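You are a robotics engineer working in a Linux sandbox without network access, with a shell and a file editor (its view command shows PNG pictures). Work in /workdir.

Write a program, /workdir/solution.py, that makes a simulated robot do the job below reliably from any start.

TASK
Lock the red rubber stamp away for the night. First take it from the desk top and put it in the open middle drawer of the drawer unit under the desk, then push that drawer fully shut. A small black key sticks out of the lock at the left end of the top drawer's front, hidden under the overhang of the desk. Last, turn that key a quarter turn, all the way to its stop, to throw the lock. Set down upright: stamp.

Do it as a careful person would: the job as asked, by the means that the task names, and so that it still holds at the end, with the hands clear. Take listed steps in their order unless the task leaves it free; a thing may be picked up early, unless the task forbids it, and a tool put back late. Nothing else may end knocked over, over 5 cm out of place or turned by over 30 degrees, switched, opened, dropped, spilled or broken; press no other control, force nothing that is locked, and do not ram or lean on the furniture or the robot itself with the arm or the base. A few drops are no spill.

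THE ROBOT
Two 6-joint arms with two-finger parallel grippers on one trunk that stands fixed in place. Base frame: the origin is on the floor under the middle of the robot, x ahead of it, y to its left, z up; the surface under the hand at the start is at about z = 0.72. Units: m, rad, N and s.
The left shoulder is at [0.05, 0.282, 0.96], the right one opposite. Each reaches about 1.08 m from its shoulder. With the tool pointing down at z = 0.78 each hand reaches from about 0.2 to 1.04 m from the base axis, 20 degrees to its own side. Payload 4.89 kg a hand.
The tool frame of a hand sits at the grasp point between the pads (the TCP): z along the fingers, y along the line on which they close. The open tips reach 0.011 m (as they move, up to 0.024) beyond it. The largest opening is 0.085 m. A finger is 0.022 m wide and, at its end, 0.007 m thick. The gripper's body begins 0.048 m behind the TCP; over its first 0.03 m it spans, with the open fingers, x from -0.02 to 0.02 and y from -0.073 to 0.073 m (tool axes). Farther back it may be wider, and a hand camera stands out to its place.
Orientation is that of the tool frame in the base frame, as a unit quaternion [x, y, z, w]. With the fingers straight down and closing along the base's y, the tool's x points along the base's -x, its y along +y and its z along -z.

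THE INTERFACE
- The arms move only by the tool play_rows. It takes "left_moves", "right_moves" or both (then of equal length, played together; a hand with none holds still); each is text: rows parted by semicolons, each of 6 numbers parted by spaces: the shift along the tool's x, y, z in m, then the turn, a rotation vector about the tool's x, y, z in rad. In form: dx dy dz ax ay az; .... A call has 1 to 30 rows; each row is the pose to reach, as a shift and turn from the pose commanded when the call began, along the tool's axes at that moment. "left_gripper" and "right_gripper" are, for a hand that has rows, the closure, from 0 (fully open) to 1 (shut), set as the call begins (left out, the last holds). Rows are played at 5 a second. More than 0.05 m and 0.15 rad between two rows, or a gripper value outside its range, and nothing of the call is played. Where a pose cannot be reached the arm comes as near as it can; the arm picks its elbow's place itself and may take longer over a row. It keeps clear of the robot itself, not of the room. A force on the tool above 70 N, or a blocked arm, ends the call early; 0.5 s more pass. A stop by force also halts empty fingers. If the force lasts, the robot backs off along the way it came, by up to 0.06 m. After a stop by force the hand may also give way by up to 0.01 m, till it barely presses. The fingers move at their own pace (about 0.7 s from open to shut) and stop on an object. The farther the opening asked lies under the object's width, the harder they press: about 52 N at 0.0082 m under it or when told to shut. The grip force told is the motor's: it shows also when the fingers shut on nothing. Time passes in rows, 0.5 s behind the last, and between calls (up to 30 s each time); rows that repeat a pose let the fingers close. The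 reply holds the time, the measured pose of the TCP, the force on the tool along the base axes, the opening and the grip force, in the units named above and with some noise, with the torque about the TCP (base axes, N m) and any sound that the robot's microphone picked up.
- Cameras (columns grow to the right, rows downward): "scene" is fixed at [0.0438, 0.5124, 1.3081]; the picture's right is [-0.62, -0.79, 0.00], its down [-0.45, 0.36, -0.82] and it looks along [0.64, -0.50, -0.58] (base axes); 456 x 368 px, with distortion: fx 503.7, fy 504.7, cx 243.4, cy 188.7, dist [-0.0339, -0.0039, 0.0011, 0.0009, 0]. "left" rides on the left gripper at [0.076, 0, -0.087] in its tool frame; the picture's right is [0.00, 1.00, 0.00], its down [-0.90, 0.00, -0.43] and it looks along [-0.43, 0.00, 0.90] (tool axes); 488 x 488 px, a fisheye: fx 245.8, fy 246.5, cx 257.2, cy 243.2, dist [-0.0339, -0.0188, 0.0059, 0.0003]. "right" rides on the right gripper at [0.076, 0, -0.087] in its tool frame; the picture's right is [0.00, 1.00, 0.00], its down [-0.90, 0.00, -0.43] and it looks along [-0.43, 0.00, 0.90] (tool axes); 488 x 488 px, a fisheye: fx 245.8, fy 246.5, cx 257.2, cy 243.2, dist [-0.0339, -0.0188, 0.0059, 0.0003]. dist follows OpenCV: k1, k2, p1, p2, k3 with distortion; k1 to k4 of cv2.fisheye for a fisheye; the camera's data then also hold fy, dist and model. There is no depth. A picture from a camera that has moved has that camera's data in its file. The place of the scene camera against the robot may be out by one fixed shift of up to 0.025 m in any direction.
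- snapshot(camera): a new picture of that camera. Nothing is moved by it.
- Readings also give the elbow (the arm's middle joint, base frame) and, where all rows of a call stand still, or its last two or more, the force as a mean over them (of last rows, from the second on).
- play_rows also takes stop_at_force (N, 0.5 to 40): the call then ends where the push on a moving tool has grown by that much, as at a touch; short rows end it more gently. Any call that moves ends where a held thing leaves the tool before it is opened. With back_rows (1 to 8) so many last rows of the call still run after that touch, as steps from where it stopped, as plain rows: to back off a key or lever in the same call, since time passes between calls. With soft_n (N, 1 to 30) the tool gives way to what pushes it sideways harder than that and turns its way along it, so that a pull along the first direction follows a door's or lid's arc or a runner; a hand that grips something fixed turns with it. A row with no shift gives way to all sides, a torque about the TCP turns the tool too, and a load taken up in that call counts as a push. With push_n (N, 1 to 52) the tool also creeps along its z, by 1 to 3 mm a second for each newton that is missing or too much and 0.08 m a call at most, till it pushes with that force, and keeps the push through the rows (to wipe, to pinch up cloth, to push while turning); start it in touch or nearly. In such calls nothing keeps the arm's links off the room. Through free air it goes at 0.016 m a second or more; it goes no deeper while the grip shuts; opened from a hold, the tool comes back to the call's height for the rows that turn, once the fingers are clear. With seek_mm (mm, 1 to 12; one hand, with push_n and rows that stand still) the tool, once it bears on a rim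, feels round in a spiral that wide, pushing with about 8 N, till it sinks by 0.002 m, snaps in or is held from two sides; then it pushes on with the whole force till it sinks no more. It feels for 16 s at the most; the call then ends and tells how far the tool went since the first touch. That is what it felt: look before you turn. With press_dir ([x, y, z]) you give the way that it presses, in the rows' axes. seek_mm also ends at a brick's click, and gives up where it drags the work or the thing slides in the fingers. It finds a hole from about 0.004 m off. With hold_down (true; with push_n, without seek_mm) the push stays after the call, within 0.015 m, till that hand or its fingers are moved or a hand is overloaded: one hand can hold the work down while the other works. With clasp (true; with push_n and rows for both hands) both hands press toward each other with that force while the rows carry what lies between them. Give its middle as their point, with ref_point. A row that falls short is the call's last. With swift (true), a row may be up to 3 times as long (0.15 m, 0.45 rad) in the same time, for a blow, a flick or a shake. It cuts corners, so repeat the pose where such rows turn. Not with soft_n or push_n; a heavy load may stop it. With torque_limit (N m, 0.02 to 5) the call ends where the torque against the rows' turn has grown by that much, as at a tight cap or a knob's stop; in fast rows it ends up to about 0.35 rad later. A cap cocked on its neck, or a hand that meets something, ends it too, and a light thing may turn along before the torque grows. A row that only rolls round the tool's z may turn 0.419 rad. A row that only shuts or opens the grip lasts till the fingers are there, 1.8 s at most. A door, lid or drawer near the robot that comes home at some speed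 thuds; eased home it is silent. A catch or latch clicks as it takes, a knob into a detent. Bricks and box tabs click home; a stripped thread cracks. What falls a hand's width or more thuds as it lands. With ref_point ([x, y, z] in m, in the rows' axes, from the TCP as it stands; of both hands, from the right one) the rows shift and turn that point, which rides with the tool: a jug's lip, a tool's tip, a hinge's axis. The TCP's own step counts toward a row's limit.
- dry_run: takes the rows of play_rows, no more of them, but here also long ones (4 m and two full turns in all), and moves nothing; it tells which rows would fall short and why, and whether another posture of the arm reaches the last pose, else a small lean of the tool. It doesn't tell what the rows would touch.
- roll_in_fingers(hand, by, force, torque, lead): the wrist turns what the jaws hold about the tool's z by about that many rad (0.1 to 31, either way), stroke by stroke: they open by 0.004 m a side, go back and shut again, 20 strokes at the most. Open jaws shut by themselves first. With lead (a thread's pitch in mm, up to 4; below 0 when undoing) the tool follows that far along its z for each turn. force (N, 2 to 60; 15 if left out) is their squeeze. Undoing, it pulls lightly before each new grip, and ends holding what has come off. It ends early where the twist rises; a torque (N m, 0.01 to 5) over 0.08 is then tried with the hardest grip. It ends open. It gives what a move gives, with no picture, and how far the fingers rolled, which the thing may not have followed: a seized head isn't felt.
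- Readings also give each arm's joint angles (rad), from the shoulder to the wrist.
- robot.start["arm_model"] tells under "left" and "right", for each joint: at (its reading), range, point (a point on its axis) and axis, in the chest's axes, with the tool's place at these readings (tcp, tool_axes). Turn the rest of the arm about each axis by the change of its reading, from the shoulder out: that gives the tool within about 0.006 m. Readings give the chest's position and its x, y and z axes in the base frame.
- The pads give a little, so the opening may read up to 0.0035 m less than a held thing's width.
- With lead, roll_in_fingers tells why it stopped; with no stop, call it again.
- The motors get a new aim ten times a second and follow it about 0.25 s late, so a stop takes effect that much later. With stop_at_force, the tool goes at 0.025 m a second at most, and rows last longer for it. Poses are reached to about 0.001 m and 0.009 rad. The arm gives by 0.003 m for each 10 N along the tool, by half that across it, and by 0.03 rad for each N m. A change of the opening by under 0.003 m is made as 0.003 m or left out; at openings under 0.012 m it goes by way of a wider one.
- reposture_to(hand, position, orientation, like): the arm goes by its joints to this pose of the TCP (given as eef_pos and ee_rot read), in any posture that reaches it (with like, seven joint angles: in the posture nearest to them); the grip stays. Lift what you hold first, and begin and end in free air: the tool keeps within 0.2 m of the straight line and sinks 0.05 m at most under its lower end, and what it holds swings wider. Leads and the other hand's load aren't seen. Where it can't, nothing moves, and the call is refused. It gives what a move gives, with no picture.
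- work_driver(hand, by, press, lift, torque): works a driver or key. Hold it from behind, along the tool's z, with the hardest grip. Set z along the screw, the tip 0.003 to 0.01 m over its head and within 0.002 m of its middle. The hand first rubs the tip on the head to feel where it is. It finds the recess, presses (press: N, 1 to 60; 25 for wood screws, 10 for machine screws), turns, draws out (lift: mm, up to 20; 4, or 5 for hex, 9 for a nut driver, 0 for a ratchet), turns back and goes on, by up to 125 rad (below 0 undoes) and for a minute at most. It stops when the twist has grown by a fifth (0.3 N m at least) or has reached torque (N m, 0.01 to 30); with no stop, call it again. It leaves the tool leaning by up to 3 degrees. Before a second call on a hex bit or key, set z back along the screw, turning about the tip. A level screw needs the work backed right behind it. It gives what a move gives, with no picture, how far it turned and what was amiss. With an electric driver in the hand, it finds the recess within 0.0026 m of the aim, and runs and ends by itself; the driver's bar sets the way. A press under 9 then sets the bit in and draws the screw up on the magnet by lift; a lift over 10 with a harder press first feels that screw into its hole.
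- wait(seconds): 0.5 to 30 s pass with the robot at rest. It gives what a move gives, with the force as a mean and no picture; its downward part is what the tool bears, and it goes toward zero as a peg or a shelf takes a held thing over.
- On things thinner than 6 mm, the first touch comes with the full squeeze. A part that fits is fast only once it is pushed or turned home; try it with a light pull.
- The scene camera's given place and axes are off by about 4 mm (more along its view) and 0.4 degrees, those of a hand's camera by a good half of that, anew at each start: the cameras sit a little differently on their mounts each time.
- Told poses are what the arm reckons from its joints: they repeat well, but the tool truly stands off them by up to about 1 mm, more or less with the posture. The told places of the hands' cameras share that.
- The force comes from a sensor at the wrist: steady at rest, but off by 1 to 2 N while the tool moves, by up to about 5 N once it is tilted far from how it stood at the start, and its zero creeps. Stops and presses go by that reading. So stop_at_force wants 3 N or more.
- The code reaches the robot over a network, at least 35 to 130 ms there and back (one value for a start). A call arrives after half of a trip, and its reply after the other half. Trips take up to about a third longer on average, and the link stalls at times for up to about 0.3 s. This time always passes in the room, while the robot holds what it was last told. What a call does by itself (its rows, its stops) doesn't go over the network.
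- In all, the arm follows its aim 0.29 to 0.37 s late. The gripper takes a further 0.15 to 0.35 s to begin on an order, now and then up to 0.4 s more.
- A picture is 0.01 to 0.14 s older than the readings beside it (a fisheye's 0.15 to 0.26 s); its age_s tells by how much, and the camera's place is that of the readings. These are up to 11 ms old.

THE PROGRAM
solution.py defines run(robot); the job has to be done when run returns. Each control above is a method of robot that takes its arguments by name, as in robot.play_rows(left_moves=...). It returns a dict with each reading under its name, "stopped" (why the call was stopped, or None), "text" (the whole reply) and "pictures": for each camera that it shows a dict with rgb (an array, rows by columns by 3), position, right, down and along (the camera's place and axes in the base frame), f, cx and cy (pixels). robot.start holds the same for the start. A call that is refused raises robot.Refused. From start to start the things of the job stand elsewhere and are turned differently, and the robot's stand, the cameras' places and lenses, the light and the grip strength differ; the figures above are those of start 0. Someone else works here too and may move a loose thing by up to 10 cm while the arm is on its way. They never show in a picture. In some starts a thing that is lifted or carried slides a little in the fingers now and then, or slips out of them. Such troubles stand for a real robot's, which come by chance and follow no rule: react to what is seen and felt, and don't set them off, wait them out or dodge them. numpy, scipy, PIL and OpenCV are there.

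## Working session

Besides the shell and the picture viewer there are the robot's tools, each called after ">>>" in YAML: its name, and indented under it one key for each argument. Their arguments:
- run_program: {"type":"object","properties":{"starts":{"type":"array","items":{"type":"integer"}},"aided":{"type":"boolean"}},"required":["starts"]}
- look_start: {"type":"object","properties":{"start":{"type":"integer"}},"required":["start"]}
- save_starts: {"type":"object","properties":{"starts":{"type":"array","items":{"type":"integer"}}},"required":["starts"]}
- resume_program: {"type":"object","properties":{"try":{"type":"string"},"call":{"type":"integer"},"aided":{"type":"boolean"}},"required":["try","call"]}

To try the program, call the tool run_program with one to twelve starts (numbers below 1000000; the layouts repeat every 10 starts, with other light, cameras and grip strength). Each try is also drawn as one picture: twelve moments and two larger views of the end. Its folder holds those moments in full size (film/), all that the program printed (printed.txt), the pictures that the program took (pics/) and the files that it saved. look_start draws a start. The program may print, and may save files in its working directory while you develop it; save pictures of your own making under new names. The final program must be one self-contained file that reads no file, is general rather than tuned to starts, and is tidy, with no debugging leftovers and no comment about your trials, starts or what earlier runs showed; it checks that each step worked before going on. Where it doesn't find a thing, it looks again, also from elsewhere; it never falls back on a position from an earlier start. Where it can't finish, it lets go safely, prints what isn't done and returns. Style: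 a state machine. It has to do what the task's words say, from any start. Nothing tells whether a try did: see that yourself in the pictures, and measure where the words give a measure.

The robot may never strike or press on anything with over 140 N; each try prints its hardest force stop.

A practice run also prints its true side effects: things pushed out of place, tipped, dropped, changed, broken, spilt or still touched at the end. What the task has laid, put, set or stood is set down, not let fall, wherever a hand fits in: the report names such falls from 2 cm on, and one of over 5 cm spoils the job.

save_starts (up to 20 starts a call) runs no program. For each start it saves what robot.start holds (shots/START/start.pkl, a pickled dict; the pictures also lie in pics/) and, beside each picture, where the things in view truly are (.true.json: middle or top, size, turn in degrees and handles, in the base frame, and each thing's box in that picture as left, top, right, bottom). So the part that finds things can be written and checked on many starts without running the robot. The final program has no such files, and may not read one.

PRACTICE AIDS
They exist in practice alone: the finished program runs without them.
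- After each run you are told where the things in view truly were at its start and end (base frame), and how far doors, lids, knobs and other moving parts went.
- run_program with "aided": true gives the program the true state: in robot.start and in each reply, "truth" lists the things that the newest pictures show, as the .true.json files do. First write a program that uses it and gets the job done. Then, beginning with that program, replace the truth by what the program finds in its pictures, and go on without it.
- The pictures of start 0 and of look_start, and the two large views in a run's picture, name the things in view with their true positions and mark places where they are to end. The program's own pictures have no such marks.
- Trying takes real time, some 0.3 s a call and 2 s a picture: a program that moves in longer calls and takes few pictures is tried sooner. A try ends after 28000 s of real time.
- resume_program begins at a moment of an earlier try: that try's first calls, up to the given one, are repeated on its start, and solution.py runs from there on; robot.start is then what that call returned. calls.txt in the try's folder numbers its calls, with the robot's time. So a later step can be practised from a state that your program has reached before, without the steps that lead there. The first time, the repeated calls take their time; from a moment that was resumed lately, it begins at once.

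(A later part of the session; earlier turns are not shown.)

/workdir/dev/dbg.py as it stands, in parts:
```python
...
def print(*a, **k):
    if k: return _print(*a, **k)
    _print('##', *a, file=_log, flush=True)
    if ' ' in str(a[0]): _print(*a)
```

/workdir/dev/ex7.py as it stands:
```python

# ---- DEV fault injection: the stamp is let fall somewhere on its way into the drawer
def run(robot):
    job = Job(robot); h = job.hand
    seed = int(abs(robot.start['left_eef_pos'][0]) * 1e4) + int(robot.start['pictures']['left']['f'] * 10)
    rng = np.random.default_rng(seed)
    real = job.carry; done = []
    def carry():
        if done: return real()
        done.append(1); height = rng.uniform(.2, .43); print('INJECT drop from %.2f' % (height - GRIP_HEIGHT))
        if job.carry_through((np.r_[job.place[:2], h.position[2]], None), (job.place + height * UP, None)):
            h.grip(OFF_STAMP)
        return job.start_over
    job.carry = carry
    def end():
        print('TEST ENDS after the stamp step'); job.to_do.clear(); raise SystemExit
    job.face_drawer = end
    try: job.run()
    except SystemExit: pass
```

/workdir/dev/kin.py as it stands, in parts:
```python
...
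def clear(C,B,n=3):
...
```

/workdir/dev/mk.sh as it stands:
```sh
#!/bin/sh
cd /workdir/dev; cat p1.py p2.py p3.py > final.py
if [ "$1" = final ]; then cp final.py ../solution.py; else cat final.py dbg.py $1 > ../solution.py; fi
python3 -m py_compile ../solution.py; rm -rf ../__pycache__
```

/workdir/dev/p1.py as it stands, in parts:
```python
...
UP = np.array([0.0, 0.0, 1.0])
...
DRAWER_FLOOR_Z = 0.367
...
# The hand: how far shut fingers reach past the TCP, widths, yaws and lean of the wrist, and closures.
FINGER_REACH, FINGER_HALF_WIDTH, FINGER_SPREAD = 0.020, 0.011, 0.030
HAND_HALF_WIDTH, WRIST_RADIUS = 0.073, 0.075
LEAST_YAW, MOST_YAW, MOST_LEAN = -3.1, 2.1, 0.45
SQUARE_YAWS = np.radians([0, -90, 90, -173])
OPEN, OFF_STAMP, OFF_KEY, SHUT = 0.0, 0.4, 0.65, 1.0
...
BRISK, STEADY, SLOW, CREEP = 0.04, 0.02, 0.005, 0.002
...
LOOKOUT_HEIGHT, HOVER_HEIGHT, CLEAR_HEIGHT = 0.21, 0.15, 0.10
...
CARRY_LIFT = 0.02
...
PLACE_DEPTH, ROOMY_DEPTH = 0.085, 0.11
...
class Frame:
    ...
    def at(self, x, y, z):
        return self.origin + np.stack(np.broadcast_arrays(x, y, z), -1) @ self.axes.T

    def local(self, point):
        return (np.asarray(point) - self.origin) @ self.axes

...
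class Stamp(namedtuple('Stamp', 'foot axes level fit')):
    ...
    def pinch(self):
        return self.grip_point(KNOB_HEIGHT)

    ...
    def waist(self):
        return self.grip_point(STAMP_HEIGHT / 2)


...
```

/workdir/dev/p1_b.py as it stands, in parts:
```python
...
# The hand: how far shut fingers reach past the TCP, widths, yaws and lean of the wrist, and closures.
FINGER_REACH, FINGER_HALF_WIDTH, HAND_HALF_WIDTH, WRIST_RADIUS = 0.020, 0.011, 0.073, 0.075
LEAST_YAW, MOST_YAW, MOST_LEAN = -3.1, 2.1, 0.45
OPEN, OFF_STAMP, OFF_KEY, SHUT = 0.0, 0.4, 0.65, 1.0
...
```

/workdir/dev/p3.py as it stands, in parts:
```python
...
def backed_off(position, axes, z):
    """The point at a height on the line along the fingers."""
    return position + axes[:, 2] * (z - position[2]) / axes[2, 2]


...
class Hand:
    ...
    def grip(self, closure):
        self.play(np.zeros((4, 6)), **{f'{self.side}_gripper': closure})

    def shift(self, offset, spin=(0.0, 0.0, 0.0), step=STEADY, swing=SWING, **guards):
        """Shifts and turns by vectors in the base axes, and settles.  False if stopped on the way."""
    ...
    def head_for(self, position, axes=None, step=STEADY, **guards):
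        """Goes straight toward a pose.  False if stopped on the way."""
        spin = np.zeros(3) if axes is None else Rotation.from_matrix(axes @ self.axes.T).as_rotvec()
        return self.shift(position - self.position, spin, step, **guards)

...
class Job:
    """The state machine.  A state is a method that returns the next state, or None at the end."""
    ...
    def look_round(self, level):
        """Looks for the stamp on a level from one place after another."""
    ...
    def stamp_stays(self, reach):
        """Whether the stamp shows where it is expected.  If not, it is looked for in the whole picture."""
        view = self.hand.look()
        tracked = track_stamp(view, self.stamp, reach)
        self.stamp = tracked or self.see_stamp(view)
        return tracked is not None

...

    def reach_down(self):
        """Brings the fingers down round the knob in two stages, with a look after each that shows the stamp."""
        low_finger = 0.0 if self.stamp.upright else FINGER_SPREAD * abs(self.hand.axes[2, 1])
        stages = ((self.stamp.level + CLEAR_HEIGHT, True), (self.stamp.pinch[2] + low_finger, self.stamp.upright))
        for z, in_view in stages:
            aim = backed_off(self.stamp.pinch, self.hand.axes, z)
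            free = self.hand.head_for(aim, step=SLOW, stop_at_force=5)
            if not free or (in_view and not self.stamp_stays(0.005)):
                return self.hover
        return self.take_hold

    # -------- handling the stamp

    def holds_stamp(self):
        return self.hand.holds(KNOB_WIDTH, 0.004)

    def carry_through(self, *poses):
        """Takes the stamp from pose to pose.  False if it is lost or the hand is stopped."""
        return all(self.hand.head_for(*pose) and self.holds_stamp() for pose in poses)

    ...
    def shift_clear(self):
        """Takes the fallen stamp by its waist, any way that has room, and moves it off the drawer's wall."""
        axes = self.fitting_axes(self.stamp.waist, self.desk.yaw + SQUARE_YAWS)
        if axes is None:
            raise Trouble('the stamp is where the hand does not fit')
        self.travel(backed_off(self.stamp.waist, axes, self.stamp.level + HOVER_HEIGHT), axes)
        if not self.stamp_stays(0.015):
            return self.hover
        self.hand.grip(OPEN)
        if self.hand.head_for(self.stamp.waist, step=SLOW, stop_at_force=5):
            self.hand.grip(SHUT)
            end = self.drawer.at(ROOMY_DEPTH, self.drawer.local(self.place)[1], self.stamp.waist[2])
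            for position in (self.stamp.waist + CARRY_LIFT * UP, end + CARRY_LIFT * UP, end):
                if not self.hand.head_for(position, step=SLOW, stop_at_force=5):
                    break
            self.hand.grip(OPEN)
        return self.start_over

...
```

View /workdir/z.png

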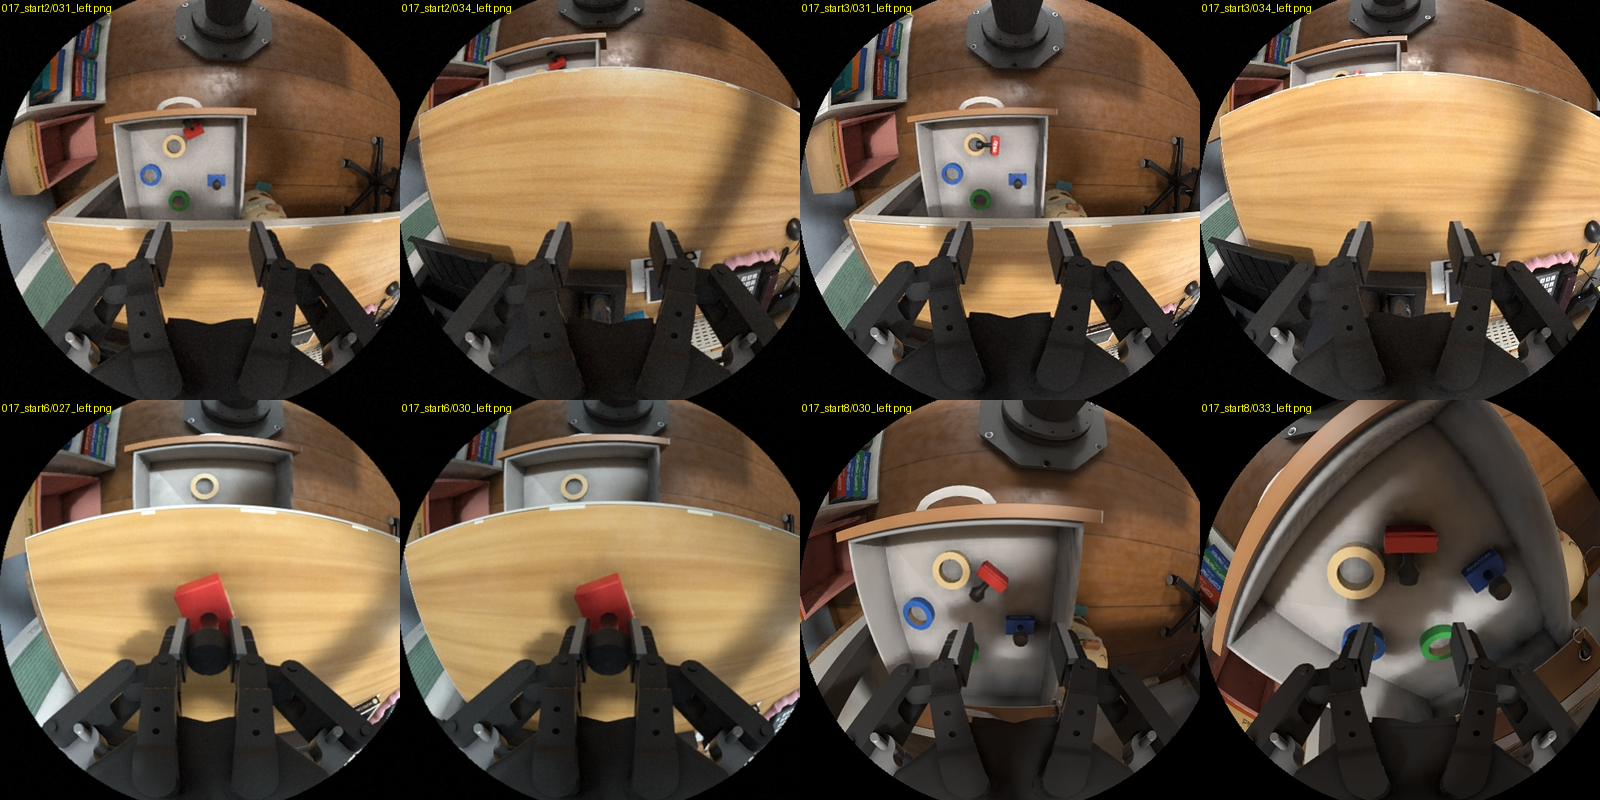

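```bash
cd /workdir && for n in 3 6 8; do echo == $n; sed -n '/INJECT/,$p' runs/017_start$n/log.txt | sed -n '/## reach_down/,$p' | sed -e 's/T \[[^]]*\]//; s/array//g; s/): the force on the tool changed by as much as/STOP/; s/, 0.0\]$//; s/  */ /g' | cut -c1-165 | head -11; done
```

```text
== 3
## reach_down
 65.3 l [ 0.5195 -0.1095 0.4671] [-3. -3.4 84.9] F [ 0.6 0.7 -0.2] w 0.0515 0.1 [([0.529, -0.089, 0.391], 175.0, 75), 0.34
 track_stamp (([ 0.5295, -0.055 , 0.3842]), ('LYING', ([ 0.5245, -0.1097, 0.392 ]), -95), -5, 0.72)
 69.0 l [ 0.5236 -0.1097 0.4071] [-2.9 -3.3 84.9] F [ 0.3 -0.3 1.2] w 0.0515 0.2 STOP [([0.529, -0.089, 0.391], 175.0, 75), 0.34
## hover
 71.1 l [ 0.515 -0.1097 0.5172] [-3. -3.4 84.9] F [0.9 1.4 0. ] w 0.0515 0.0 [([0.529, -0.089, 0.391], 175.0, 75), 0.34
 74.7 l [ 0.5157 -0.1097 0.517 ] [-0.2 -0.8 -0.1] F [ 1. 0.8 -0.8] w 0.0515 0.0 [([0.529, -0.089, 0.391], 175.0, 75), 0.34
 78.2 l [ 0.5176 -0.1097 0.5168] [ 2. -2.1 -85. ] F [-0.1 0.3 0.1] w 0.0515 0.1 [([0.529, -0.089, 0.391], 175.0, 75), 0.34
 find_stamp (([ 0.5306, -0.0615, 0.3842]), ('LYING', ([ 0.5253, -0.1162, 0.392 ]), -95), -5, 0.8)
## reach_down
 81.7 l [ 0.5225 -0.1157 0.4671] [ 2. -2.1 -85. ] F [0.3 0.5 0.1] w 0.0515 0.0 [([0.529, -0.089, 0.391], 175.0, 75), 0.34
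== 6
## reach_down
 68.7 l [ 0.4776 -0.1009 0.4674] [-2.9 -5.4 56.9] F [-0.1 0.1 0.1] w 0.0508 0.0 [([0.477, -0.083, 0.393], -155.0, 72), 0.34
 track_stamp (([ 0.4603, -0.0525, 0.3842]), ('LYING', ([ 0.4847, -0.1017, 0.392 ]), -64), 26, 0.64)
 72.2 l [ 0.4838 -0.1014 0.4082] [-2.8 -5.3 57. ] F [0.5 0.5 1.3] w 0.0508 0.1 STOP [([0.478, -0.083, 0.393], -155.0, 72), 0.3391
## hover
 74.3 l [ 0.4722 -0.1018 0.5168] [-2.9 -5.5 56.9] F [-0.4 0.3 0. ] w 0.0508 0.1 [([0.478, -0.083, 0.393], -155.0, 72), 0.3391
 75.4 l [ 0.4747 -0.1005 0.5165] [-2.7 -4. 63.4] F [-0.3 0.1 -0.2] w 0.0508 0.0 [([0.478, -0.083, 0.393], -155.0, 72), 0.3391
 find_stamp (([ 0.4607, -0.0516, 0.3842]), ('LYING', ([ 0.4847, -0.101 , 0.392 ]), -64), 26, 0.63)
## reach_down
 78.6 l [ 0.4789 -0.1018 0.4679] [-2.7 -4. 63.4] F [-0.4 0.2 -0.6] w 0.0508 0.1 [([0.478, -0.083, 0.393], -155.0, 72), 0.3391
 track_stamp (([ 0.4607, -0.052 , 0.3842]), ('LYING', ([ 0.4847, -0.1015, 0.392 ]), -64), 26, 0.67)
== 8
## reach_down
 41.5 l [ 0.5061 -0.1763 0.4665] [ -4.5 -11.5 40. ] F [ 0. -0.6 1.4] w 0.0516 0.0 [([0.505, -0.162, 0.384], 49.0, 90), 0.34
 track_stamp (([ 0.483 , -0.1394, 0.3842]), ('LYING', ([ 0.5236, -0.1764, 0.392 ]), -42), 48, 0.92)
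 45.1 l [ 0.5202 -0.1766 0.4107] [ -4.3 -11.4 40. ] F [-0.1 0.4 2.1] w 0.0516 0.1 STOP [([0.505, -0.162, 0.384], 49.0, 90), 0.34
## hover
 47.3 l [ 0.4969 -0.1764 0.5168] [ -4.5 -11.5 40. ] F [ 0.2 0.2 -0.3] w 0.0516 0.0 [([0.505, -0.162, 0.384], 49.0, 90), 0.34
 48.5 l [ 0.497 -0.1764 0.5169] [ -4.2 -11.5 42. ] F [-0.3 -0.3 0.9] w 0.0516 0.0 [([0.505, -0.162, 0.384], 49.0, 90), 0.34
 find_stamp (([ 0.4824, -0.1396, 0.3842]), ('LYING', ([ 0.5238, -0.1756, 0.392 ]), -41), 49, 0.92)
## reach_down
 52.1 l [ 0.5078 -0.1756 0.4675] [ -4.2 -11.5 42. ] F [-0.7 -0.4 1.1] w 0.0516 0.1 [([0.505, -0.162, 0.384], 49.0, 90), 0.34
 track_stamp (([ 0.4825, -0.1401, 0.3842]), ('LYING', ([ 0.524 , -0.1761, 0.392 ]), -41), 49, 0.93)
```

```bash
cd /workdir/dev && python3 - <<'EOF'
def sub(path, *pairs):
    s=open(path).read()
    for a,b in pairs:
        assert s.count(a)==1,(a,s.count(a))
        s=s.replace(a,b)
    open(path,'w').write(s)
sub('p1.py',
('''FINGER_REACH, FINGER_HALF_WIDTH, FINGER_SPREAD = 0.020, 0.011, 0.030
HAND_HALF_WIDTH, WRIST_RADIUS = 0.073, 0.075
''','''FINGER_REACH, FINGER_HALF_WIDTH, HAND_HALF_WIDTH, WRIST_RADIUS = 0.020, 0.011, 0.073, 0.075
'''))
s=open('p3.py').read()
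i=s.index('    def reach_down(self):'); j=s.index('    # -------- handling the stamp')
s=s[:i]+'''    def sink_to(self, position):
        """Lowers the open fingers.  At a fallen stamp, which may lie on or by something, they may stop short."""
        if self.hand.head_for(position, step=SLOW, stop_at_force=5):
            return True
        short = self.hand.position[2] - position[2]
        self.hand.shift(0.002 * UP)
        return not self.stamp.upright and short < 0.022

    def reach_down(self):
        """Brings the fingers down round the knob in two stages, with a look after each that shows the stamp."""
        stages = ((self.stamp.level + CLEAR_HEIGHT, True), (self.stamp.pinch[2], self.stamp.upright))
        for z, in_view in stages:
            arrived = self.sink_to(backed_off(self.stamp.pinch, self.hand.axes, z))
            if not arrived or (in_view and not self.stamp_stays(0.005)):
                return self.hover
        return self.take_hold

'''+s[j:]
open('p3.py','w').write(s)
sub('p3.py',
('''        if self.hand.head_for(self.stamp.waist, step=SLOW, stop_at_force=5):
            self.hand.grip(SHUT)
            end = self.drawer.at(ROOMY_DEPTH, self.drawer.local(self.place)[1], self.stamp.waist[2])
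            for position in (self.stamp.waist + CARRY_LIFT * UP, end + CARRY_LIFT * UP, end):
''','''        if self.sink_to(self.stamp.waist):
            self.hand.grip(SHUT)
            end = self.drawer.at(ROOMY_DEPTH, self.drawer.local(self.place)[1], self.hand.position[2])
            for position in (self.hand.position + CARRY_LIFT * UP, end + CARRY_LIFT * UP, end):
'''))
EOF
./mk.sh ex7.py
```

```text
(no output)
```

>>> run_program:
  starts: [2,3,6,8]
  aided: true

```text
start 2: the program ran to its end; ended at 76 s after 53 calls; force stops 0; side effects: stamp paid was dropped, not set down; paid stamp was let fall 33 cm into its place; picture: runs/018_start2/film.png
truly, at the start (base frame, m): paid stamp middle [0.723, 0.263, 0.753], turned -68.0 degrees; inside of the pedestal middle drawer top [0.678, -0.15, 0.367], turned -90.0 degrees; pedestal middle drawer middle [0.658, -0.15, 0.397], slid to 0.34 (shut 0.0, open 0.36); pedestal key middle [0.788, 0.013, 0.517], turned to 0.0 degrees (shut 0.0, open 90.0); inkjet printer power key middle [0.993, -0.312, 0.949], slid to -0.0 (shut 0.0, open 0.002); printer paper cassette middle [1.066, -0.282, 0.786], slid to 0.0 (shut 0.0, open 0.3)
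truly, at the end (base frame, m): paid stamp middle [0.552, -0.065, 0.401], turned -58.0 degrees; inside of the pedestal middle drawer top [0.678, -0.15, 0.367], turned -90.0 degrees; pedestal middle drawer middle [0.658, -0.15, 0.397], slid to 0.34 (shut 0.0, open 0.36); pedestal key middle [0.788, 0.013, 0.517], turned to 0.0 degrees (shut 0.0, open 90.0); tape roll middle [0.578, -0.17, 0.376], turned -90.0 degrees; well done stamp middle [0.688, -0.05, 0.401], turned -90.0 degrees; tape roll middle [0.668, -0.255, 0.376], turned -90.0 degrees; tape roll middle [0.758, -0.17, 0.376], turned -90.0 degrees
truly, parts that move: pedestal middle drawer slides from 0 (shut) to 360 (open) mm: 340 at the start, 340 to 340 on the way, 340 at the end; pedestal key turns from 0 (shut) to 90 (open) degrees: 0 at the start, 0 to 0 on the way, 0 at the end; inkjet printer power key slides from 0 (shut) to 2 (open) mm: -0 at the start, -0 to -0 on the way, -0 at the end; printer paper cassette slides from 0 (shut) to 300 (open) mm: 0 at the start, 0 to 0 on the way, 0 at the end; desk telephone speaker key slides from 0 (shut) to 2 (open) mm: -0 at the start, -0 to -0 on the way, -0 at the end; desk telephone hash key slides from 0 (shut) to 2 (open) mm: -0 at the start, -0 to -0 on the way, -0 at the end; desk telephone zero key slides from 0 (shut) to 2 (open) mm: -0 at the start, -0 to -0 on the way, -0 at the end; desk telephone nine key slides from 0 (shut) to 2 (open) mm: -0 at the start, -0 to -0 on the way, -0 at the end
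INJECT drop from 0.37
TEST ENDS after the stamp step

start 3: the program ran to its end; ended at 89 s after 62 calls; force stops 0; side effects: stamp paid was dropped, not set down; paid stamp was let fall 28 cm into its place; picture: runs/018_start3/film.png
truly, at the start (base frame, m): paid stamp middle [0.781, 0.066, 0.753], turned 152.0 degrees; inside of the pedestal middle drawer top [0.628, -0.1, 0.367], turned -90.0 degrees; pedestal middle drawer middle [0.608, -0.1, 0.397], slid to 0.34 (shut 0.0, open 0.36); pedestal key middle [0.738, 0.063, 0.517], turned to 0.0 degrees (shut 0.0, open 90.0); inkjet printer power key middle [0.943, -0.262, 0.949], slid to -0.0 (shut 0.0, open 0.002); printer head cleaning key middle [0.939, -0.392, 0.936], slid to -0.0 (shut 0.0, open 0.002); inkjet printer copy key middle [0.948, -0.392, 0.966], slid to -0.0 (shut 0.0, open 0.002); frilled cloth trim middle [0.976, 0.437, 0.732]; desk telephone speaker key middle [1.002, 0.409, 0.757], slid to -0.0 (shut 0.0, open 0.002); desk telephone hash key middle [0.998, 0.436, 0.755], slid to -0.0 (shut 0.0, open 0.002); card game box middle [0.982, 0.232, 0.733], turned -81.0 degrees; desk telephone zero key middle [0.998, 0.456, 0.755], slid to -0.0 (shut 0.0, open 0.002); memo sheet middle [0.975, 0.224, 0.72], its own corners [[0.913, 0.293, 0.72], [0.928, 0.143, 0.72], [1.038, 0.155, 0.721], [1.022, 0.304, 0.72]], 100% lying open; desk telephone star key middle [0.998, 0.476, 0.755], slid to -0.0 (shut 0.0, open 0.002); desk telephone nine key middle [1.015, 0.436, 0.762], slid to -0.0 (shut 0.0, open 0.002); computer mouse middle [0.885, 0.617, 0.739], turned -28.0 degrees
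truly, at the end (base frame, m): paid stamp middle [0.504, -0.017, 0.401], turned 156.0 degrees; inside of the pedestal middle drawer top [0.628, -0.1, 0.367], turned -90.0 degrees; pedestal middle drawer middle [0.608, -0.1, 0.397], slid to 0.34 (shut 0.0, open 0.36); pedestal key middle [0.738, 0.063, 0.517], turned to 0.0 degrees (shut 0.0, open 90.0); tape roll middle [0.528, -0.12, 0.376], turned -90.0 degrees; well done stamp middle [0.638, 0.0, 0.401], turned -90.0 degrees; tape roll middle [0.618, -0.205, 0.376], turned -90.0 degrees; tape roll middle [0.708, -0.12, 0.376], turned -90.0 degrees; printer head cleaning key middle [0.939, -0.392, 0.936], slid to -0.0 (shut 0.0, open 0.002)
truly, parts that move: pedestal middle drawer slides from 0 (shut) to 360 (open) mm: 340 at the start, 340 to 340 on the way, 340 at the end; pedestal key turns from 0 (shut) to 90 (open) degrees: 0 at the start, 0 to 0 on the way, 0 at the end; inkjet printer power key slides from 0 (shut) to 2 (open) mm: -0 at the start, -0 to -0 on the way, -0 at the end; printer head cleaning key slides from 0 (shut) to 2 (open) mm: -0 at the start, -0 to -0 on the way, -0 at the end; inkjet printer copy key slides from 0 (shut) to 2 (open) mm: -0 at the start, -0 to -0 on the way, -0 at the end; desk telephone speaker key slides from 0 (shut) to 2 (open) mm: -0 at the start, -0 to -0 on the way, -0 at the end; desk telephone hash key slides from 0 (shut) to 2 (open) mm: -0 at the start, -0 to -0 on the way, -0 at the end; desk telephone zero key slides from 0 (shut) to 2 (open) mm: -0 at the start, -0 to -0 on the way, -0 at the end
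INJECT drop from 0.32
TEST ENDS after the stamp step

start 6: the program ran to its end; ended at 108 s after 80 calls; force stops 0; side effects: stamp paid was dropped, not set down; paid stamp was let fall 27 cm into its place; picture: runs/018_start6/film.png
truly, at the start (base frame, m): paid stamp middle [0.629, -0.01, 0.753], turned -163.0 degrees; inside of the pedestal middle drawer top [0.578, -0.1, 0.367], turned -90.0 degrees; pedestal middle drawer middle [0.558, -0.1, 0.397], slid to 0.34 (shut 0.0, open 0.36); pedestal key middle [0.688, 0.063, 0.517], turned to 0.0 degrees (shut 0.0, open 90.0); printer head cleaning key middle [0.889, -0.392, 0.936], slid to -0.0 (shut 0.0, open 0.002); inkjet printer power key middle [0.893, -0.262, 0.949], slid to -0.0 (shut 0.0, open 0.002); inkjet printer copy key middle [0.898, -0.392, 0.966], slid to -0.0 (shut 0.0, open 0.002); card game box middle [0.932, 0.232, 0.733], turned -81.0 degrees; memo sheet middle [0.925, 0.224, 0.72], its own corners [[0.863, 0.293, 0.72], [0.878, 0.143, 0.72], [0.988, 0.155, 0.721], [0.972, 0.304, 0.72]], 100% lying open; black ink tank middle [0.949, 0.082, 0.809], turned -90.0 degrees; desk telephone speaker key middle [0.952, 0.409, 0.757], slid to -0.0 (shut 0.0, open 0.002); yellow ink tank middle [0.993, 0.082, 0.809], turned -90.0 degrees; frilled cloth trim middle [0.926, 0.437, 0.732]; desk telephone hash key middle [0.948, 0.436, 0.755], slid to -0.0 (shut 0.0, open 0.002); printer paper cassette middle [0.966, -0.232, 0.786], slid to 0.0 (shut 0.0, open 0.3); desk telephone nine key middle [0.965, 0.436, 0.762], slid to -0.0 (shut 0.0, open 0.002)
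truly, at the end (base frame, m): paid stamp middle [0.452, -0.02, 0.401], turned -164.0 degrees; inside of the pedestal middle drawer top [0.578, -0.1, 0.367], turned -90.0 degrees; pedestal middle drawer middle [0.558, -0.1, 0.397], slid to 0.34 (shut 0.0, open 0.36); pedestal key middle [0.688, 0.063, 0.517], turned to 0.0 degrees (shut 0.0, open 90.0); tape roll middle [0.478, -0.12, 0.376], turned -90.0 degrees; well done stamp middle [0.588, 0.0, 0.401], turned -90.0 degrees; tape roll middle [0.568, -0.205, 0.376], turned -90.0 degrees; tape roll middle [0.658, -0.12, 0.376], turned -90.0 degrees; inkjet printer power key middle [0.893, -0.262, 0.949], slid to -0.0 (shut 0.0, open 0.002)
truly, parts that move: pedestal middle drawer slides from 0 (shut) to 360 (open) mm: 340 at the start, 340 to 340 on the way, 340 at the end; pedestal key turns from 0 (shut) to 90 (open) degrees: 0 at the start, 0 to 0 on the way, 0 at the end; printer head cleaning key slides from 0 (shut) to 2 (open) mm: -0 at the start, -0 to -0 on the way, -0 at the end; inkjet printer power key slides from 0 (shut) to 2 (open) mm: -0 at the start, -0 to -0 on the way, -0 at the end; inkjet printer copy key slides from 0 (shut) to 2 (open) mm: -0 at the start, -0 to -0 on the way, -0 at the end; desk telephone speaker key slides from 0 (shut) to 2 (open) mm: -0 at the start, -0 to -0 on the way, -0 at the end; desk telephone hash key slides from 0 (shut) to 2 (open) mm: -0 at the start, -0 to -0 on the way, -0 at the end; printer paper cassette slides from 0 (shut) to 300 (open) mm: 0 at the start, 0 to 0 on the way, 0 at the end
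INJECT drop from 0.31
TEST ENDS after the stamp step

start 8: the program ran to its end; ended at 41 s after 27 calls; force stops 0; side effects: stamp paid tipped; stamp paid was dropped, not set down; paid stamp was let fall 20 cm into its place; picture: runs/018_start8/film.png
truly, at the start (base frame, m): paid stamp middle [0.63, -0.139, 0.753], turned 41.0 degrees; inside of the pedestal middle drawer top [0.578, -0.2, 0.367], turned -90.0 degrees; pedestal middle drawer middle [0.558, -0.2, 0.397], slid to 0.34 (shut 0.0, open 0.36); pedestal key middle [0.688, -0.037, 0.517], turned to 0.0 degrees (shut 0.0, open 90.0); inkjet printer power key middle [0.893, -0.362, 0.949], slid to -0.0 (shut 0.0, open 0.002); printer head cleaning key middle [0.889, -0.492, 0.936], slid to -0.0 (shut 0.0, open 0.002); inkjet printer copy key middle [0.898, -0.492, 0.966], slid to -0.0 (shut 0.0, open 0.002); black tank cap middle [0.949, -0.018, 0.853], turned -90.0 degrees; black ink tank middle [0.949, -0.018, 0.809], turned -90.0 degrees; card game box middle [0.932, 0.132, 0.733], turned -81.0 degrees; memo sheet middle [0.925, 0.124, 0.72], its own corners [[0.862, 0.193, 0.72], [0.878, 0.044, 0.72], [0.988, 0.055, 0.721], [0.972, 0.204, 0.72]], 100% lying open; yellow tank cap middle [0.993, -0.018, 0.853], turned -90.0 degrees
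truly, at the end (base frame, m): paid stamp middle [0.439, -0.06, 0.384], turned 67.0 degrees; inside of the pedestal middle drawer top [0.578, -0.2, 0.367], turned -90.0 degrees; pedestal middle drawer middle [0.558, -0.2, 0.397], slid to 0.34 (shut 0.0, open 0.36); pedestal key middle [0.688, -0.037, 0.517], turned to 0.0 degrees (shut 0.0, open 90.0); well done stamp middle [0.588, -0.1, 0.401], turned -90.0 degrees; tape roll middle [0.478, -0.22, 0.376], turned -90.0 degrees; tape roll middle [0.568, -0.305, 0.376], turned -90.0 degrees; tape roll middle [0.658, -0.22, 0.376], turned -90.0 degrees; inkjet printer power key middle [0.893, -0.362, 0.949], slid to -0.0 (shut 0.0, open 0.002); printer head cleaning key middle [0.889, -0.492, 0.936], slid to -0.0 (shut 0.0, open 0.002); inkjet printer copy key middle [0.898, -0.492, 0.966], slid to -0.0 (shut 0.0, open 0.002)
truly, parts that move: pedestal middle drawer slides from 0 (shut) to 360 (open) mm: 340 at the start, 340 to 340 on the way, 340 at the end; pedestal key turns from 0 (shut) to 90 (open) degrees: 0 at the start, 0 to 0 on the way, 0 at the end; inkjet printer power key slides from 0 (shut) to 2 (open) mm: -0 at the start, -0 to -0 on the way, -0 at the end; printer head cleaning key slides from 0 (shut) to 2 (open) mm: -0 at the start, -0 to -0 on the way, -0 at the end; inkjet printer copy key slides from 0 (shut) to 2 (open) mm: -0 at the start, -0 to -0 on the way, -0 at the end; printer paper cassette slides from 0 (shut) to 300 (open) mm: 0 at the start, 0 to 0 on the way, 0 at the end; pedestal top drawer slides from 0 (shut) to 360 (open) mm: 0 at the start, 0 to 0 on the way, 0 at the end
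INJECT drop from 0.19
Giving up: the stamp is where the hand does not fit.  Not done: stand the stamp in the drawer; shut the drawer; turn the key.
```

```bash
cd /workdir && for n in 2 3 6 8; do t=$(grep thud runs/017_start$n/log.txt | head -1 | awk '{print $1}'); echo $n $t $(grep " $t s" runs/017_start$n/calls.txt); done
cat > dev/ex8.py <<'EOF'

# ---- DEV: resumed after a staged drop; the place is set as it was before the drop
find_free_place = lambda view, drawer: drawer.at(PLACE_DEPTH, 0.081, DRAWER_FLOOR_Z)
def run(robot):
    job = Job(robot); print('INJECT resumed')
    def first():
        if job.look_round(DRAWER_FLOOR_Z): return job.hover
    real = job.search_stamp; done = []
    def search_stamp():
        if done: return real()
        done.append(1); return first()
    job.search_stamp = search_stamp
    def end():
        print('TEST ENDS after the stamp step'); job.to_do.clear(); raise SystemExit
    job.face_drawer = end
    try: job.run()
    except SystemExit: pass
EOF
dev/mk.sh ex8.py
```

```text
2 33.3 23 33.3 s play_rows
3 32.4 23 32.4 s play_rows
6 37.5 28 37.5 s play_rows
8 33.4 23 33.4 s play_rows
```

>>> resume_program:
  try: "017_start2"
  call: 23
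  aided: true

```text
start 2: the program ran to its end; ended at 104 s after 39 calls; force stops 0; side effects: none; picture: runs/019_start2/film.png
truly, at the start (base frame, m): paid stamp middle [0.723, 0.263, 0.753], turned -68.0 degrees; inside of the pedestal middle drawer top [0.678, -0.15, 0.367], turned -90.0 degrees; pedestal middle drawer middle [0.658, -0.15, 0.397], slid to 0.34 (shut 0.0, open 0.36); pedestal key middle [0.788, 0.013, 0.517], turned to 0.0 degrees (shut 0.0, open 90.0); inkjet printer power key middle [0.993, -0.312, 0.949], slid to -0.0 (shut 0.0, open 0.002); printer paper cassette middle [1.066, -0.282, 0.786], slid to 0.0 (shut 0.0, open 0.3)
truly, at the end (base frame, m): paid stamp middle [0.608, -0.055, 0.401], turned -67.0 degrees; inside of the pedestal middle drawer top [0.678, -0.15, 0.367], turned -90.0 degrees; pedestal middle drawer middle [0.658, -0.15, 0.397], slid to 0.3396 (shut 0.0, open 0.36); pedestal key middle [0.788, 0.013, 0.517], turned to 0.0 degrees (shut 0.0, open 90.0); well done stamp middle [0.688, -0.05, 0.401], turned -90.0 degrees; tape roll middle [0.581, -0.173, 0.376], turned -91.0 degrees; tape roll middle [0.758, -0.17, 0.376], turned -90.0 degrees; tape roll middle [0.668, -0.255, 0.376], turned -90.0 degrees; pedestal top drawer middle [1.008, -0.15, 0.504], slid to 0.0 (shut 0.0, open 0.36)
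truly, parts that move: pedestal middle drawer slides from 0 (shut) to 360 (open) mm: 340 at the start, 339.6 to 340 on the way, 339.6 at the end; pedestal key turns from 0 (shut) to 90 (open) degrees: 0 at the start, 0 to 0 on the way, 0 at the end; inkjet printer power key slides from 0 (shut) to 2 (open) mm: -0 at the start, -0 to -0 on the way, -0 at the end; printer paper cassette slides from 0 (shut) to 300 (open) mm: 0 at the start, 0 to 0 on the way, 0 at the end; desk telephone speaker key slides from 0 (shut) to 2 (open) mm: -0 at the start, -0 to -0 on the way, -0 at the end; desk telephone hash key slides from 0 (shut) to 2 (open) mm: -0 at the start, -0 to -0 on the way, -0 at the end; desk telephone zero key slides from 0 (shut) to 2 (open) mm: -0 at the start, -0 to -0 on the way, -0 at the end; desk telephone nine key slides from 0 (shut) to 2 (open) mm: -0 at the start, -0 to -0 on the way, -0 at the end
INJECT resumed
TEST ENDS after the stamp step
```

>>> resume_program:
  try: "017_start3"
  call: 23
  aided: true

```text
start 3: the program ran to its end; ended at 198 s after 83 calls; force stops 0; side effects: stamp paid was dropped, not set down; paid stamp was let fall 28 cm into its place; picture: runs/020_start3/film.png
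truly, at the start (base frame, m): paid stamp middle [0.781, 0.066, 0.753], turned 152.0 degrees; inside of the pedestal middle drawer top [0.628, -0.1, 0.367], turned -90.0 degrees; pedestal middle drawer middle [0.608, -0.1, 0.397], slid to 0.34 (shut 0.0, open 0.36); pedestal key middle [0.738, 0.063, 0.517], turned to 0.0 degrees (shut 0.0, open 90.0); inkjet printer power key middle [0.943, -0.262, 0.949], slid to -0.0 (shut 0.0, open 0.002); printer head cleaning key middle [0.939, -0.392, 0.936], slid to -0.0 (shut 0.0, open 0.002); inkjet printer copy key middle [0.948, -0.392, 0.966], slid to -0.0 (shut 0.0, open 0.002); frilled cloth trim middle [0.976, 0.437, 0.732]; desk telephone speaker key middle [1.002, 0.409, 0.757], slid to -0.0 (shut 0.0, open 0.002); desk telephone hash key middle [0.998, 0.436, 0.755], slid to -0.0 (shut 0.0, open 0.002); card game box middle [0.982, 0.232, 0.733], turned -81.0 degrees; desk telephone zero key middle [0.998, 0.456, 0.755], slid to -0.0 (shut 0.0, open 0.002); memo sheet middle [0.975, 0.224, 0.72], its own corners [[0.913, 0.293, 0.72], [0.928, 0.143, 0.72], [1.038, 0.155, 0.721], [1.022, 0.304, 0.72]], 100% lying open; desk telephone star key middle [0.998, 0.476, 0.755], slid to -0.0 (shut 0.0, open 0.002); desk telephone nine key middle [1.015, 0.436, 0.762], slid to -0.0 (shut 0.0, open 0.002); computer mouse middle [0.885, 0.617, 0.739], turned -28.0 degrees
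truly, at the end (base frame, m): paid stamp middle [0.508, -0.021, 0.401], turned 176.0 degrees; inside of the pedestal middle drawer top [0.628, -0.1, 0.367], turned -90.0 degrees; pedestal middle drawer middle [0.608, -0.1, 0.397], slid to 0.3399 (shut 0.0, open 0.36); pedestal key middle [0.738, 0.063, 0.517], turned to 0.0 degrees (shut 0.0, open 90.0); tape roll middle [0.529, -0.123, 0.376], turned -91.0 degrees; well done stamp middle [0.638, 0.0, 0.401], turned -90.0 degrees; tape roll middle [0.618, -0.205, 0.376], turned -90.0 degrees; tape roll middle [0.708, -0.12, 0.376], turned -90.0 degrees; printer head cleaning key middle [0.939, -0.392, 0.936], slid to -0.0 (shut 0.0, open 0.002)
truly, parts that move: pedestal middle drawer slides from 0 (shut) to 360 (open) mm: 340 at the start, 339.9 to 340 on the way, 339.9 at the end; pedestal key turns from 0 (shut) to 90 (open) degrees: 0 at the start, 0 to 0 on the way, 0 at the end; inkjet printer power key slides from 0 (shut) to 2 (open) mm: -0 at the start, -0 to -0 on the way, -0 at the end; printer head cleaning key slides from 0 (shut) to 2 (open) mm: -0 at the start, -0 to -0 on the way, -0 at the end; inkjet printer copy key slides from 0 (shut) to 2 (open) mm: -0 at the start, -0 to -0 on the way, -0 at the end; desk telephone speaker key slides from 0 (shut) to 2 (open) mm: -0 at the start, -0 to -0 on the way, -0 at the end; desk telephone hash key slides from 0 (shut) to 2 (open) mm: -0 at the start, -0 to -0 on the way, -0 at the end; desk telephone zero key slides from 0 (shut) to 2 (open) mm: -0 at the start, -0 to -0 on the way, -0 at the end
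INJECT resumed
TEST ENDS after the stamp step
```

>>> resume_program:
  try: "017_start8"
  call: 23
  aided: true

```text
start 8: the program ran to its end; ended at 73 s after 22 calls; force stops 0; side effects: stamp paid tipped; stamp paid was dropped, not set down; paid stamp was let fall 19 cm into its place; picture: runs/021_start8/film.png
truly, at the start (base frame, m): paid stamp middle [0.63, -0.139, 0.753], turned 41.0 degrees; inside of the pedestal middle drawer top [0.578, -0.2, 0.367], turned -90.0 degrees; pedestal middle drawer middle [0.558, -0.2, 0.397], slid to 0.34 (shut 0.0, open 0.36); pedestal key middle [0.688, -0.037, 0.517], turned to 0.0 degrees (shut 0.0, open 90.0); inkjet printer power key middle [0.893, -0.362, 0.949], slid to -0.0 (shut 0.0, open 0.002); printer head cleaning key middle [0.889, -0.492, 0.936], slid to -0.0 (shut 0.0, open 0.002); inkjet printer copy key middle [0.898, -0.492, 0.966], slid to -0.0 (shut 0.0, open 0.002); black tank cap middle [0.949, -0.018, 0.853], turned -90.0 degrees; black ink tank middle [0.949, -0.018, 0.809], turned -90.0 degrees; card game box middle [0.932, 0.132, 0.733], turned -81.0 degrees; memo sheet middle [0.925, 0.124, 0.72], its own corners [[0.862, 0.193, 0.72], [0.878, 0.044, 0.72], [0.988, 0.055, 0.721], [0.972, 0.204, 0.72]], 100% lying open; yellow tank cap middle [0.993, -0.018, 0.853], turned -90.0 degrees
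truly, at the end (base frame, m): paid stamp middle [0.505, -0.161, 0.383], turned 50.0 degrees; inside of the pedestal middle drawer top [0.578, -0.2, 0.367], turned -90.0 degrees; pedestal middle drawer middle [0.558, -0.2, 0.397], slid to 0.34 (shut 0.0, open 0.36); pedestal key middle [0.688, -0.037, 0.517], turned to 0.0 degrees (shut 0.0, open 90.0); tape roll middle [0.478, -0.22, 0.376], turned -90.0 degrees; well done stamp middle [0.588, -0.1, 0.401], turned -90.0 degrees; tape roll middle [0.568, -0.305, 0.376], turned -90.0 degrees; tape roll middle [0.658, -0.22, 0.376], turned -90.0 degrees; inkjet printer power key middle [0.893, -0.362, 0.949], slid to -0.0 (shut 0.0, open 0.002); printer head cleaning key middle [0.889, -0.492, 0.936], slid to -0.0 (shut 0.0, open 0.002); inkjet printer copy key middle [0.898, -0.492, 0.966], slid to -0.0 (shut 0.0, open 0.002); pedestal top drawer middle [0.909, -0.2, 0.504], slid to 0.0 (shut 0.0, open 0.36)
truly, parts that move: pedestal middle drawer slides from 0 (shut) to 360 (open) mm: 340 at the start, 340 to 340 on the way, 340 at the end; pedestal key turns from 0 (shut) to 90 (open) degrees: 0 at the start, 0 to 0 on the way, 0 at the end; inkjet printer power key slides from 0 (shut) to 2 (open) mm: -0 at the start, -0 to -0 on the way, -0 at the end; printer head cleaning key slides from 0 (shut) to 2 (open) mm: -0 at the start, -0 to -0 on the way, -0 at the end; inkjet printer copy key slides from 0 (shut) to 2 (open) mm: -0 at the start, -0 to -0 on the way, -0 at the end; printer paper cassette slides from 0 (shut) to 300 (open) mm: 0 at the start, 0 to 0 on the way, 0 at the end; pedestal top drawer slides from 0 (shut) to 360 (open) mm: 0 at the start, 0 to 0 on the way, 0 at the end; pedestal bottom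 drawer slides from 0 (shut) to 360 (open) mm: 0 at the start, 0 to 0 on the way, 0 at the end
INJECT resumed
Giving up: a move was stopped in row 3 (left hand): the held thing left the tool; the commanded pose is now the measured one.  Not done: stand the stamp in the drawer; shut the drawer; turn the key.
```

```bash
cd /workdir && f(){ echo == $1; sed -n "/$2/,\$p" runs/$1/log.txt | sed -e 's/T \[[^]]*\]//; s/array//g; s/): the force on the tool changed by as much as/STOP/; s/, 0.0\]$//; s/  */ /g' | cut -c1-165 | head -$3; }; f 021_start8 '## reach_down' 30; f 019_start2 '## hover' 45; grep '^##' runs/020_start3/log.txt | cut -c4- | tr '\n' ' '
```

```text
== 021_start8
## reach_down
 57.9 l [ 0.5057 -0.1765 0.4666] [ -4.7 -11.8 39.8] F [-0.5 -0.5 0.9] w 0.0516 0.0 [([0.505, -0.162, 0.384], 49.0, 90), 0.34
 track_stamp (([ 0.4827, -0.1398, 0.3842]), ('LYING', ([ 0.5232, -0.1769, 0.392 ]), -42), 48, 0.94)
 61.6 l [ 0.5197 -0.1774 0.4112] [ -4.7 -11.8 39.8] F [ 0.2 -0.3 1.6] w 0.0516 0.1 STOP [([0.505, -0.162, 0.384], 49.0, 90), 0.34
 62.8 l [ 0.5194 -0.1773 0.4134] [ -4.7 -11.8 39.8] F [-0.2 -0.3 0.7] w 0.0516 0.1 [([0.505, -0.162, 0.384], 49.0, 90), 0.34
## take_hold
 65.0 l [ 0.5205 -0.1782 0.4179] [ -4.8 -12.3 39.8] F [ 2.3 0.2 10.4] w 0.0 35.4 [([0.507, -0.162, 0.384], 52.0, 99), 0.34
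## start_over
 66.3 l [ 0.5089 -0.1773 0.4588] [ -4.7 -12. 39.8] F [-0.6 -0.2 0.6] w 0.0 37.4 : the held thing left the tool; the commanded p [([0.505, -0.161, 0.383], 50.0, 96), 
## Giving up: a move was stopped in row 3 (left hand): the held thing left the tool; the commanded pose is now the measured one. Not done: stand the stamp in the dra
 68.7 l [ 0.5089 -0.1774 0.4589] [ -4.7 -11.8 39.8] F [-0.6 -0.3 0.4] w 0.0516 0.1 [([0.505, -0.161, 0.383], 50.0, 96), 0.34
 72.5 l [ 0.4933 -0.178 0.5268] [ -4.7 -11.8 39.8] F [-0.3 -0.1 0.4] w 0.0516 0.1 [([0.505, -0.161, 0.383], 50.0, 96), 0.34
== 019_start2
## hover
## shift_clear
 49.3 l [ 0.5602 -0.1461 0.5781] [-0.3 -0.3 -0.6] F [-1.3 -0.2 0.3] w 0.0513 0.1 [([0.523, -0.121, 0.403], -64.0, 40), 0.34
 55.4 l [ 0.5224 -0.1215 0.5169] [ 0.3 -0.2 172.9] F [-0.1 0. 0.4] w 0.0513 0.0 [([0.523, -0.121, 0.403], -64.0, 40), 0.34
 track_stamp (([ 0.5369, -0.0968, 0.3979]), ('LYING', ([ 0.5152, -0.1437, 0.392 ]), -115), 65, 0.61)
 57.5 l [ 0.5224 -0.1216 0.5169] [ 0.3 -0.2 172.9] F [-0.3 -0.1 0.6] w 0.0852 0.1 [([0.523, -0.121, 0.403], -64.0, 40), 0.34
 63.3 l [ 0.5237 -0.1257 0.3966] [ 0.7 0. 172.9] F [-0.4 0.7 2.2] w 0.0852 0.1 STOP [([0.524, -0.121, 0.403], -64.0, 40), 0.3396
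 64.4 l [ 0.5238 -0.126 0.3989] [ 0.3 -0.2 172.9] F [-0.6 -0.2 -0.4] w 0.0852 0.0 [([0.524, -0.121, 0.403], -64.0, 40), 0.3396
 66.4 l [ 0.5239 -0.126 0.3992] [ 0.3 -0.2 172.9] F [-0.7 -0.5 -0.2] w 0.0585 54.8 [([0.528, -0.127, 0.403], -66.0, 33), 0.3396
 68.2 l [ 0.5239 -0.1261 0.4186] [ 0.3 -0.2 172.9] F [-0.8 0. -0.5] w 0.0585 55.1 [([0.528, -0.127, 0.423], -66.0, 33), 0.3396
 72.5 l [ 0.5791 -0.0643 0.419 ] [ 0.3 0. 172.9] F [-0.7 -0.1 0.1] w 0.0585 55.4 [([0.583, -0.065, 0.423], -66.0, 33), 0.3396
 74.2 l [ 0.5807 -0.0641 0.3996] [ 0.3 0. 172.9] F [-0.6 0.2 0.6] w 0.0585 54.8 [([0.585, -0.065, 0.404], -66.0, 33), 0.3396
 76.2 l [ 0.5807 -0.064 0.3996] [ 0.3 0. 172.9] F [-0.6 0.4 1.1] w 0.0852 0.1 [([0.607, -0.056, 0.401], -67.0, 0), 0.3396
## start_over
 78.5 l [ 0.5808 -0.0643 0.5171] [ 0.3 0. 172.9] F [-0.4 0.4 -0.4] w 0.0852 0.0 [([0.607, -0.056, 0.401], -67.0, 0), 0.3396
 80.6 l [ 0.5808 -0.0643 0.5171] [ 0.3 0. 172.9] F [-0.2 0.4 -0.3] w 0.0513 0.2 [([0.607, -0.056, 0.401], -67.0, 0), 0.3396
 find_stamp (([ 0.6075, -0.054 , 0.367 ]), 'up', 113, 0.86)
## hover
 87.0 l [ 0.5805 -0.0648 0.5169] [ 0.1 -3.2 -0.1] F [-0.3 0.2 0.1] w 0.0513 0.1 [([0.607, -0.056, 0.401], -67.0, 0), 0.3396
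 88.0 l [ 0.5943 -0.0537 0.5172] [-0. -8.7 -0.5] F [-1.8 0.5 0.4] w 0.0513 0.0 [([0.607, -0.056, 0.401], -67.0, 0), 0.3396
 find_stamp (([ 0.6097, -0.0548, 0.367 ]), 'up', 114, 0.88)
## reach_down
 91.4 l [ 0.6021 -0.0547 0.4667] [-0. -8.6 -0.5] F [-0.2 1. 1.2] w 0.0513 0.0 [([0.607, -0.056, 0.401], -67.0, 0), 0.3396
 track_stamp (([ 0.6096, -0.0543, 0.367 ]), 'up', 114, 0.84)
 94.2 l [ 0.6102 -0.0545 0.4235] [-0. -8.6 -0.5] F [-0.4 0.4 0.7] w 0.0513 0.0 [([0.607, -0.056, 0.401], -67.0, 0), 0.3396
 track_stamp (([ 0.6112, -0.0549, 0.367 ]), 'up', 114, 0.78)
## take_hold
 96.3 l [ 0.6102 -0.0545 0.4237] [-0. -8.6 -0.5] F [-0.5 0.7 1.2] w 0.0276 56.0 [([0.607, -0.055, 0.401], -67.0, 0), 0.3396
## reseat
 97.5 l [ 0.6096 -0.0543 0.4439] [-0. -8.6 -0.5] F [-1.1 0.2 -0.2] w 0.0276 55.8 [([0.607, -0.054, 0.421], -67.0, 0), 0.3396
## set_down
 100.7 l [ 0.6102 -0.0543 0.4236] [-0. -8.7 -0.5] F [-1. 0.3 1. ] w 0.0276 55.8 STOP [([0.608, -0.055, 0.401], -67.0, 0), 0.3396
 102.5 l [ 0.6102 -0.0543 0.4236] [-0. -8.7 -0.5] F [-0.6 0.6 0.7] w 0.0513 0.1 [([0.608, -0.055, 0.401], -67.0, 0), 0.3396
## check_stamp
 104.4 l [ 0.5961 -0.0543 0.5172] [ 0.1 -8.7 -0.5] F [-0.6 0.3 0.3] w 0.0513 0.1 [([0.608, -0.055, 0.401], -67.0, 0), 0.3396
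 track_stamp (([ 0.6095, -0.053 , 0.367 ]), 'up', 114, 0.88)
## end
## TEST ENDS after the stamp step
INJECT resumed make_room survey search_stamp hover reach_down take_hold lay_ready start_over hover reach_down take_hold start_over hover reach_down take_hold lay_ready start_over hover reach_down take_hold stand_up start_over hover hover hover reach_down take_hold lift carry set_down check_stamp end TEST ENDS after the stamp step 
```

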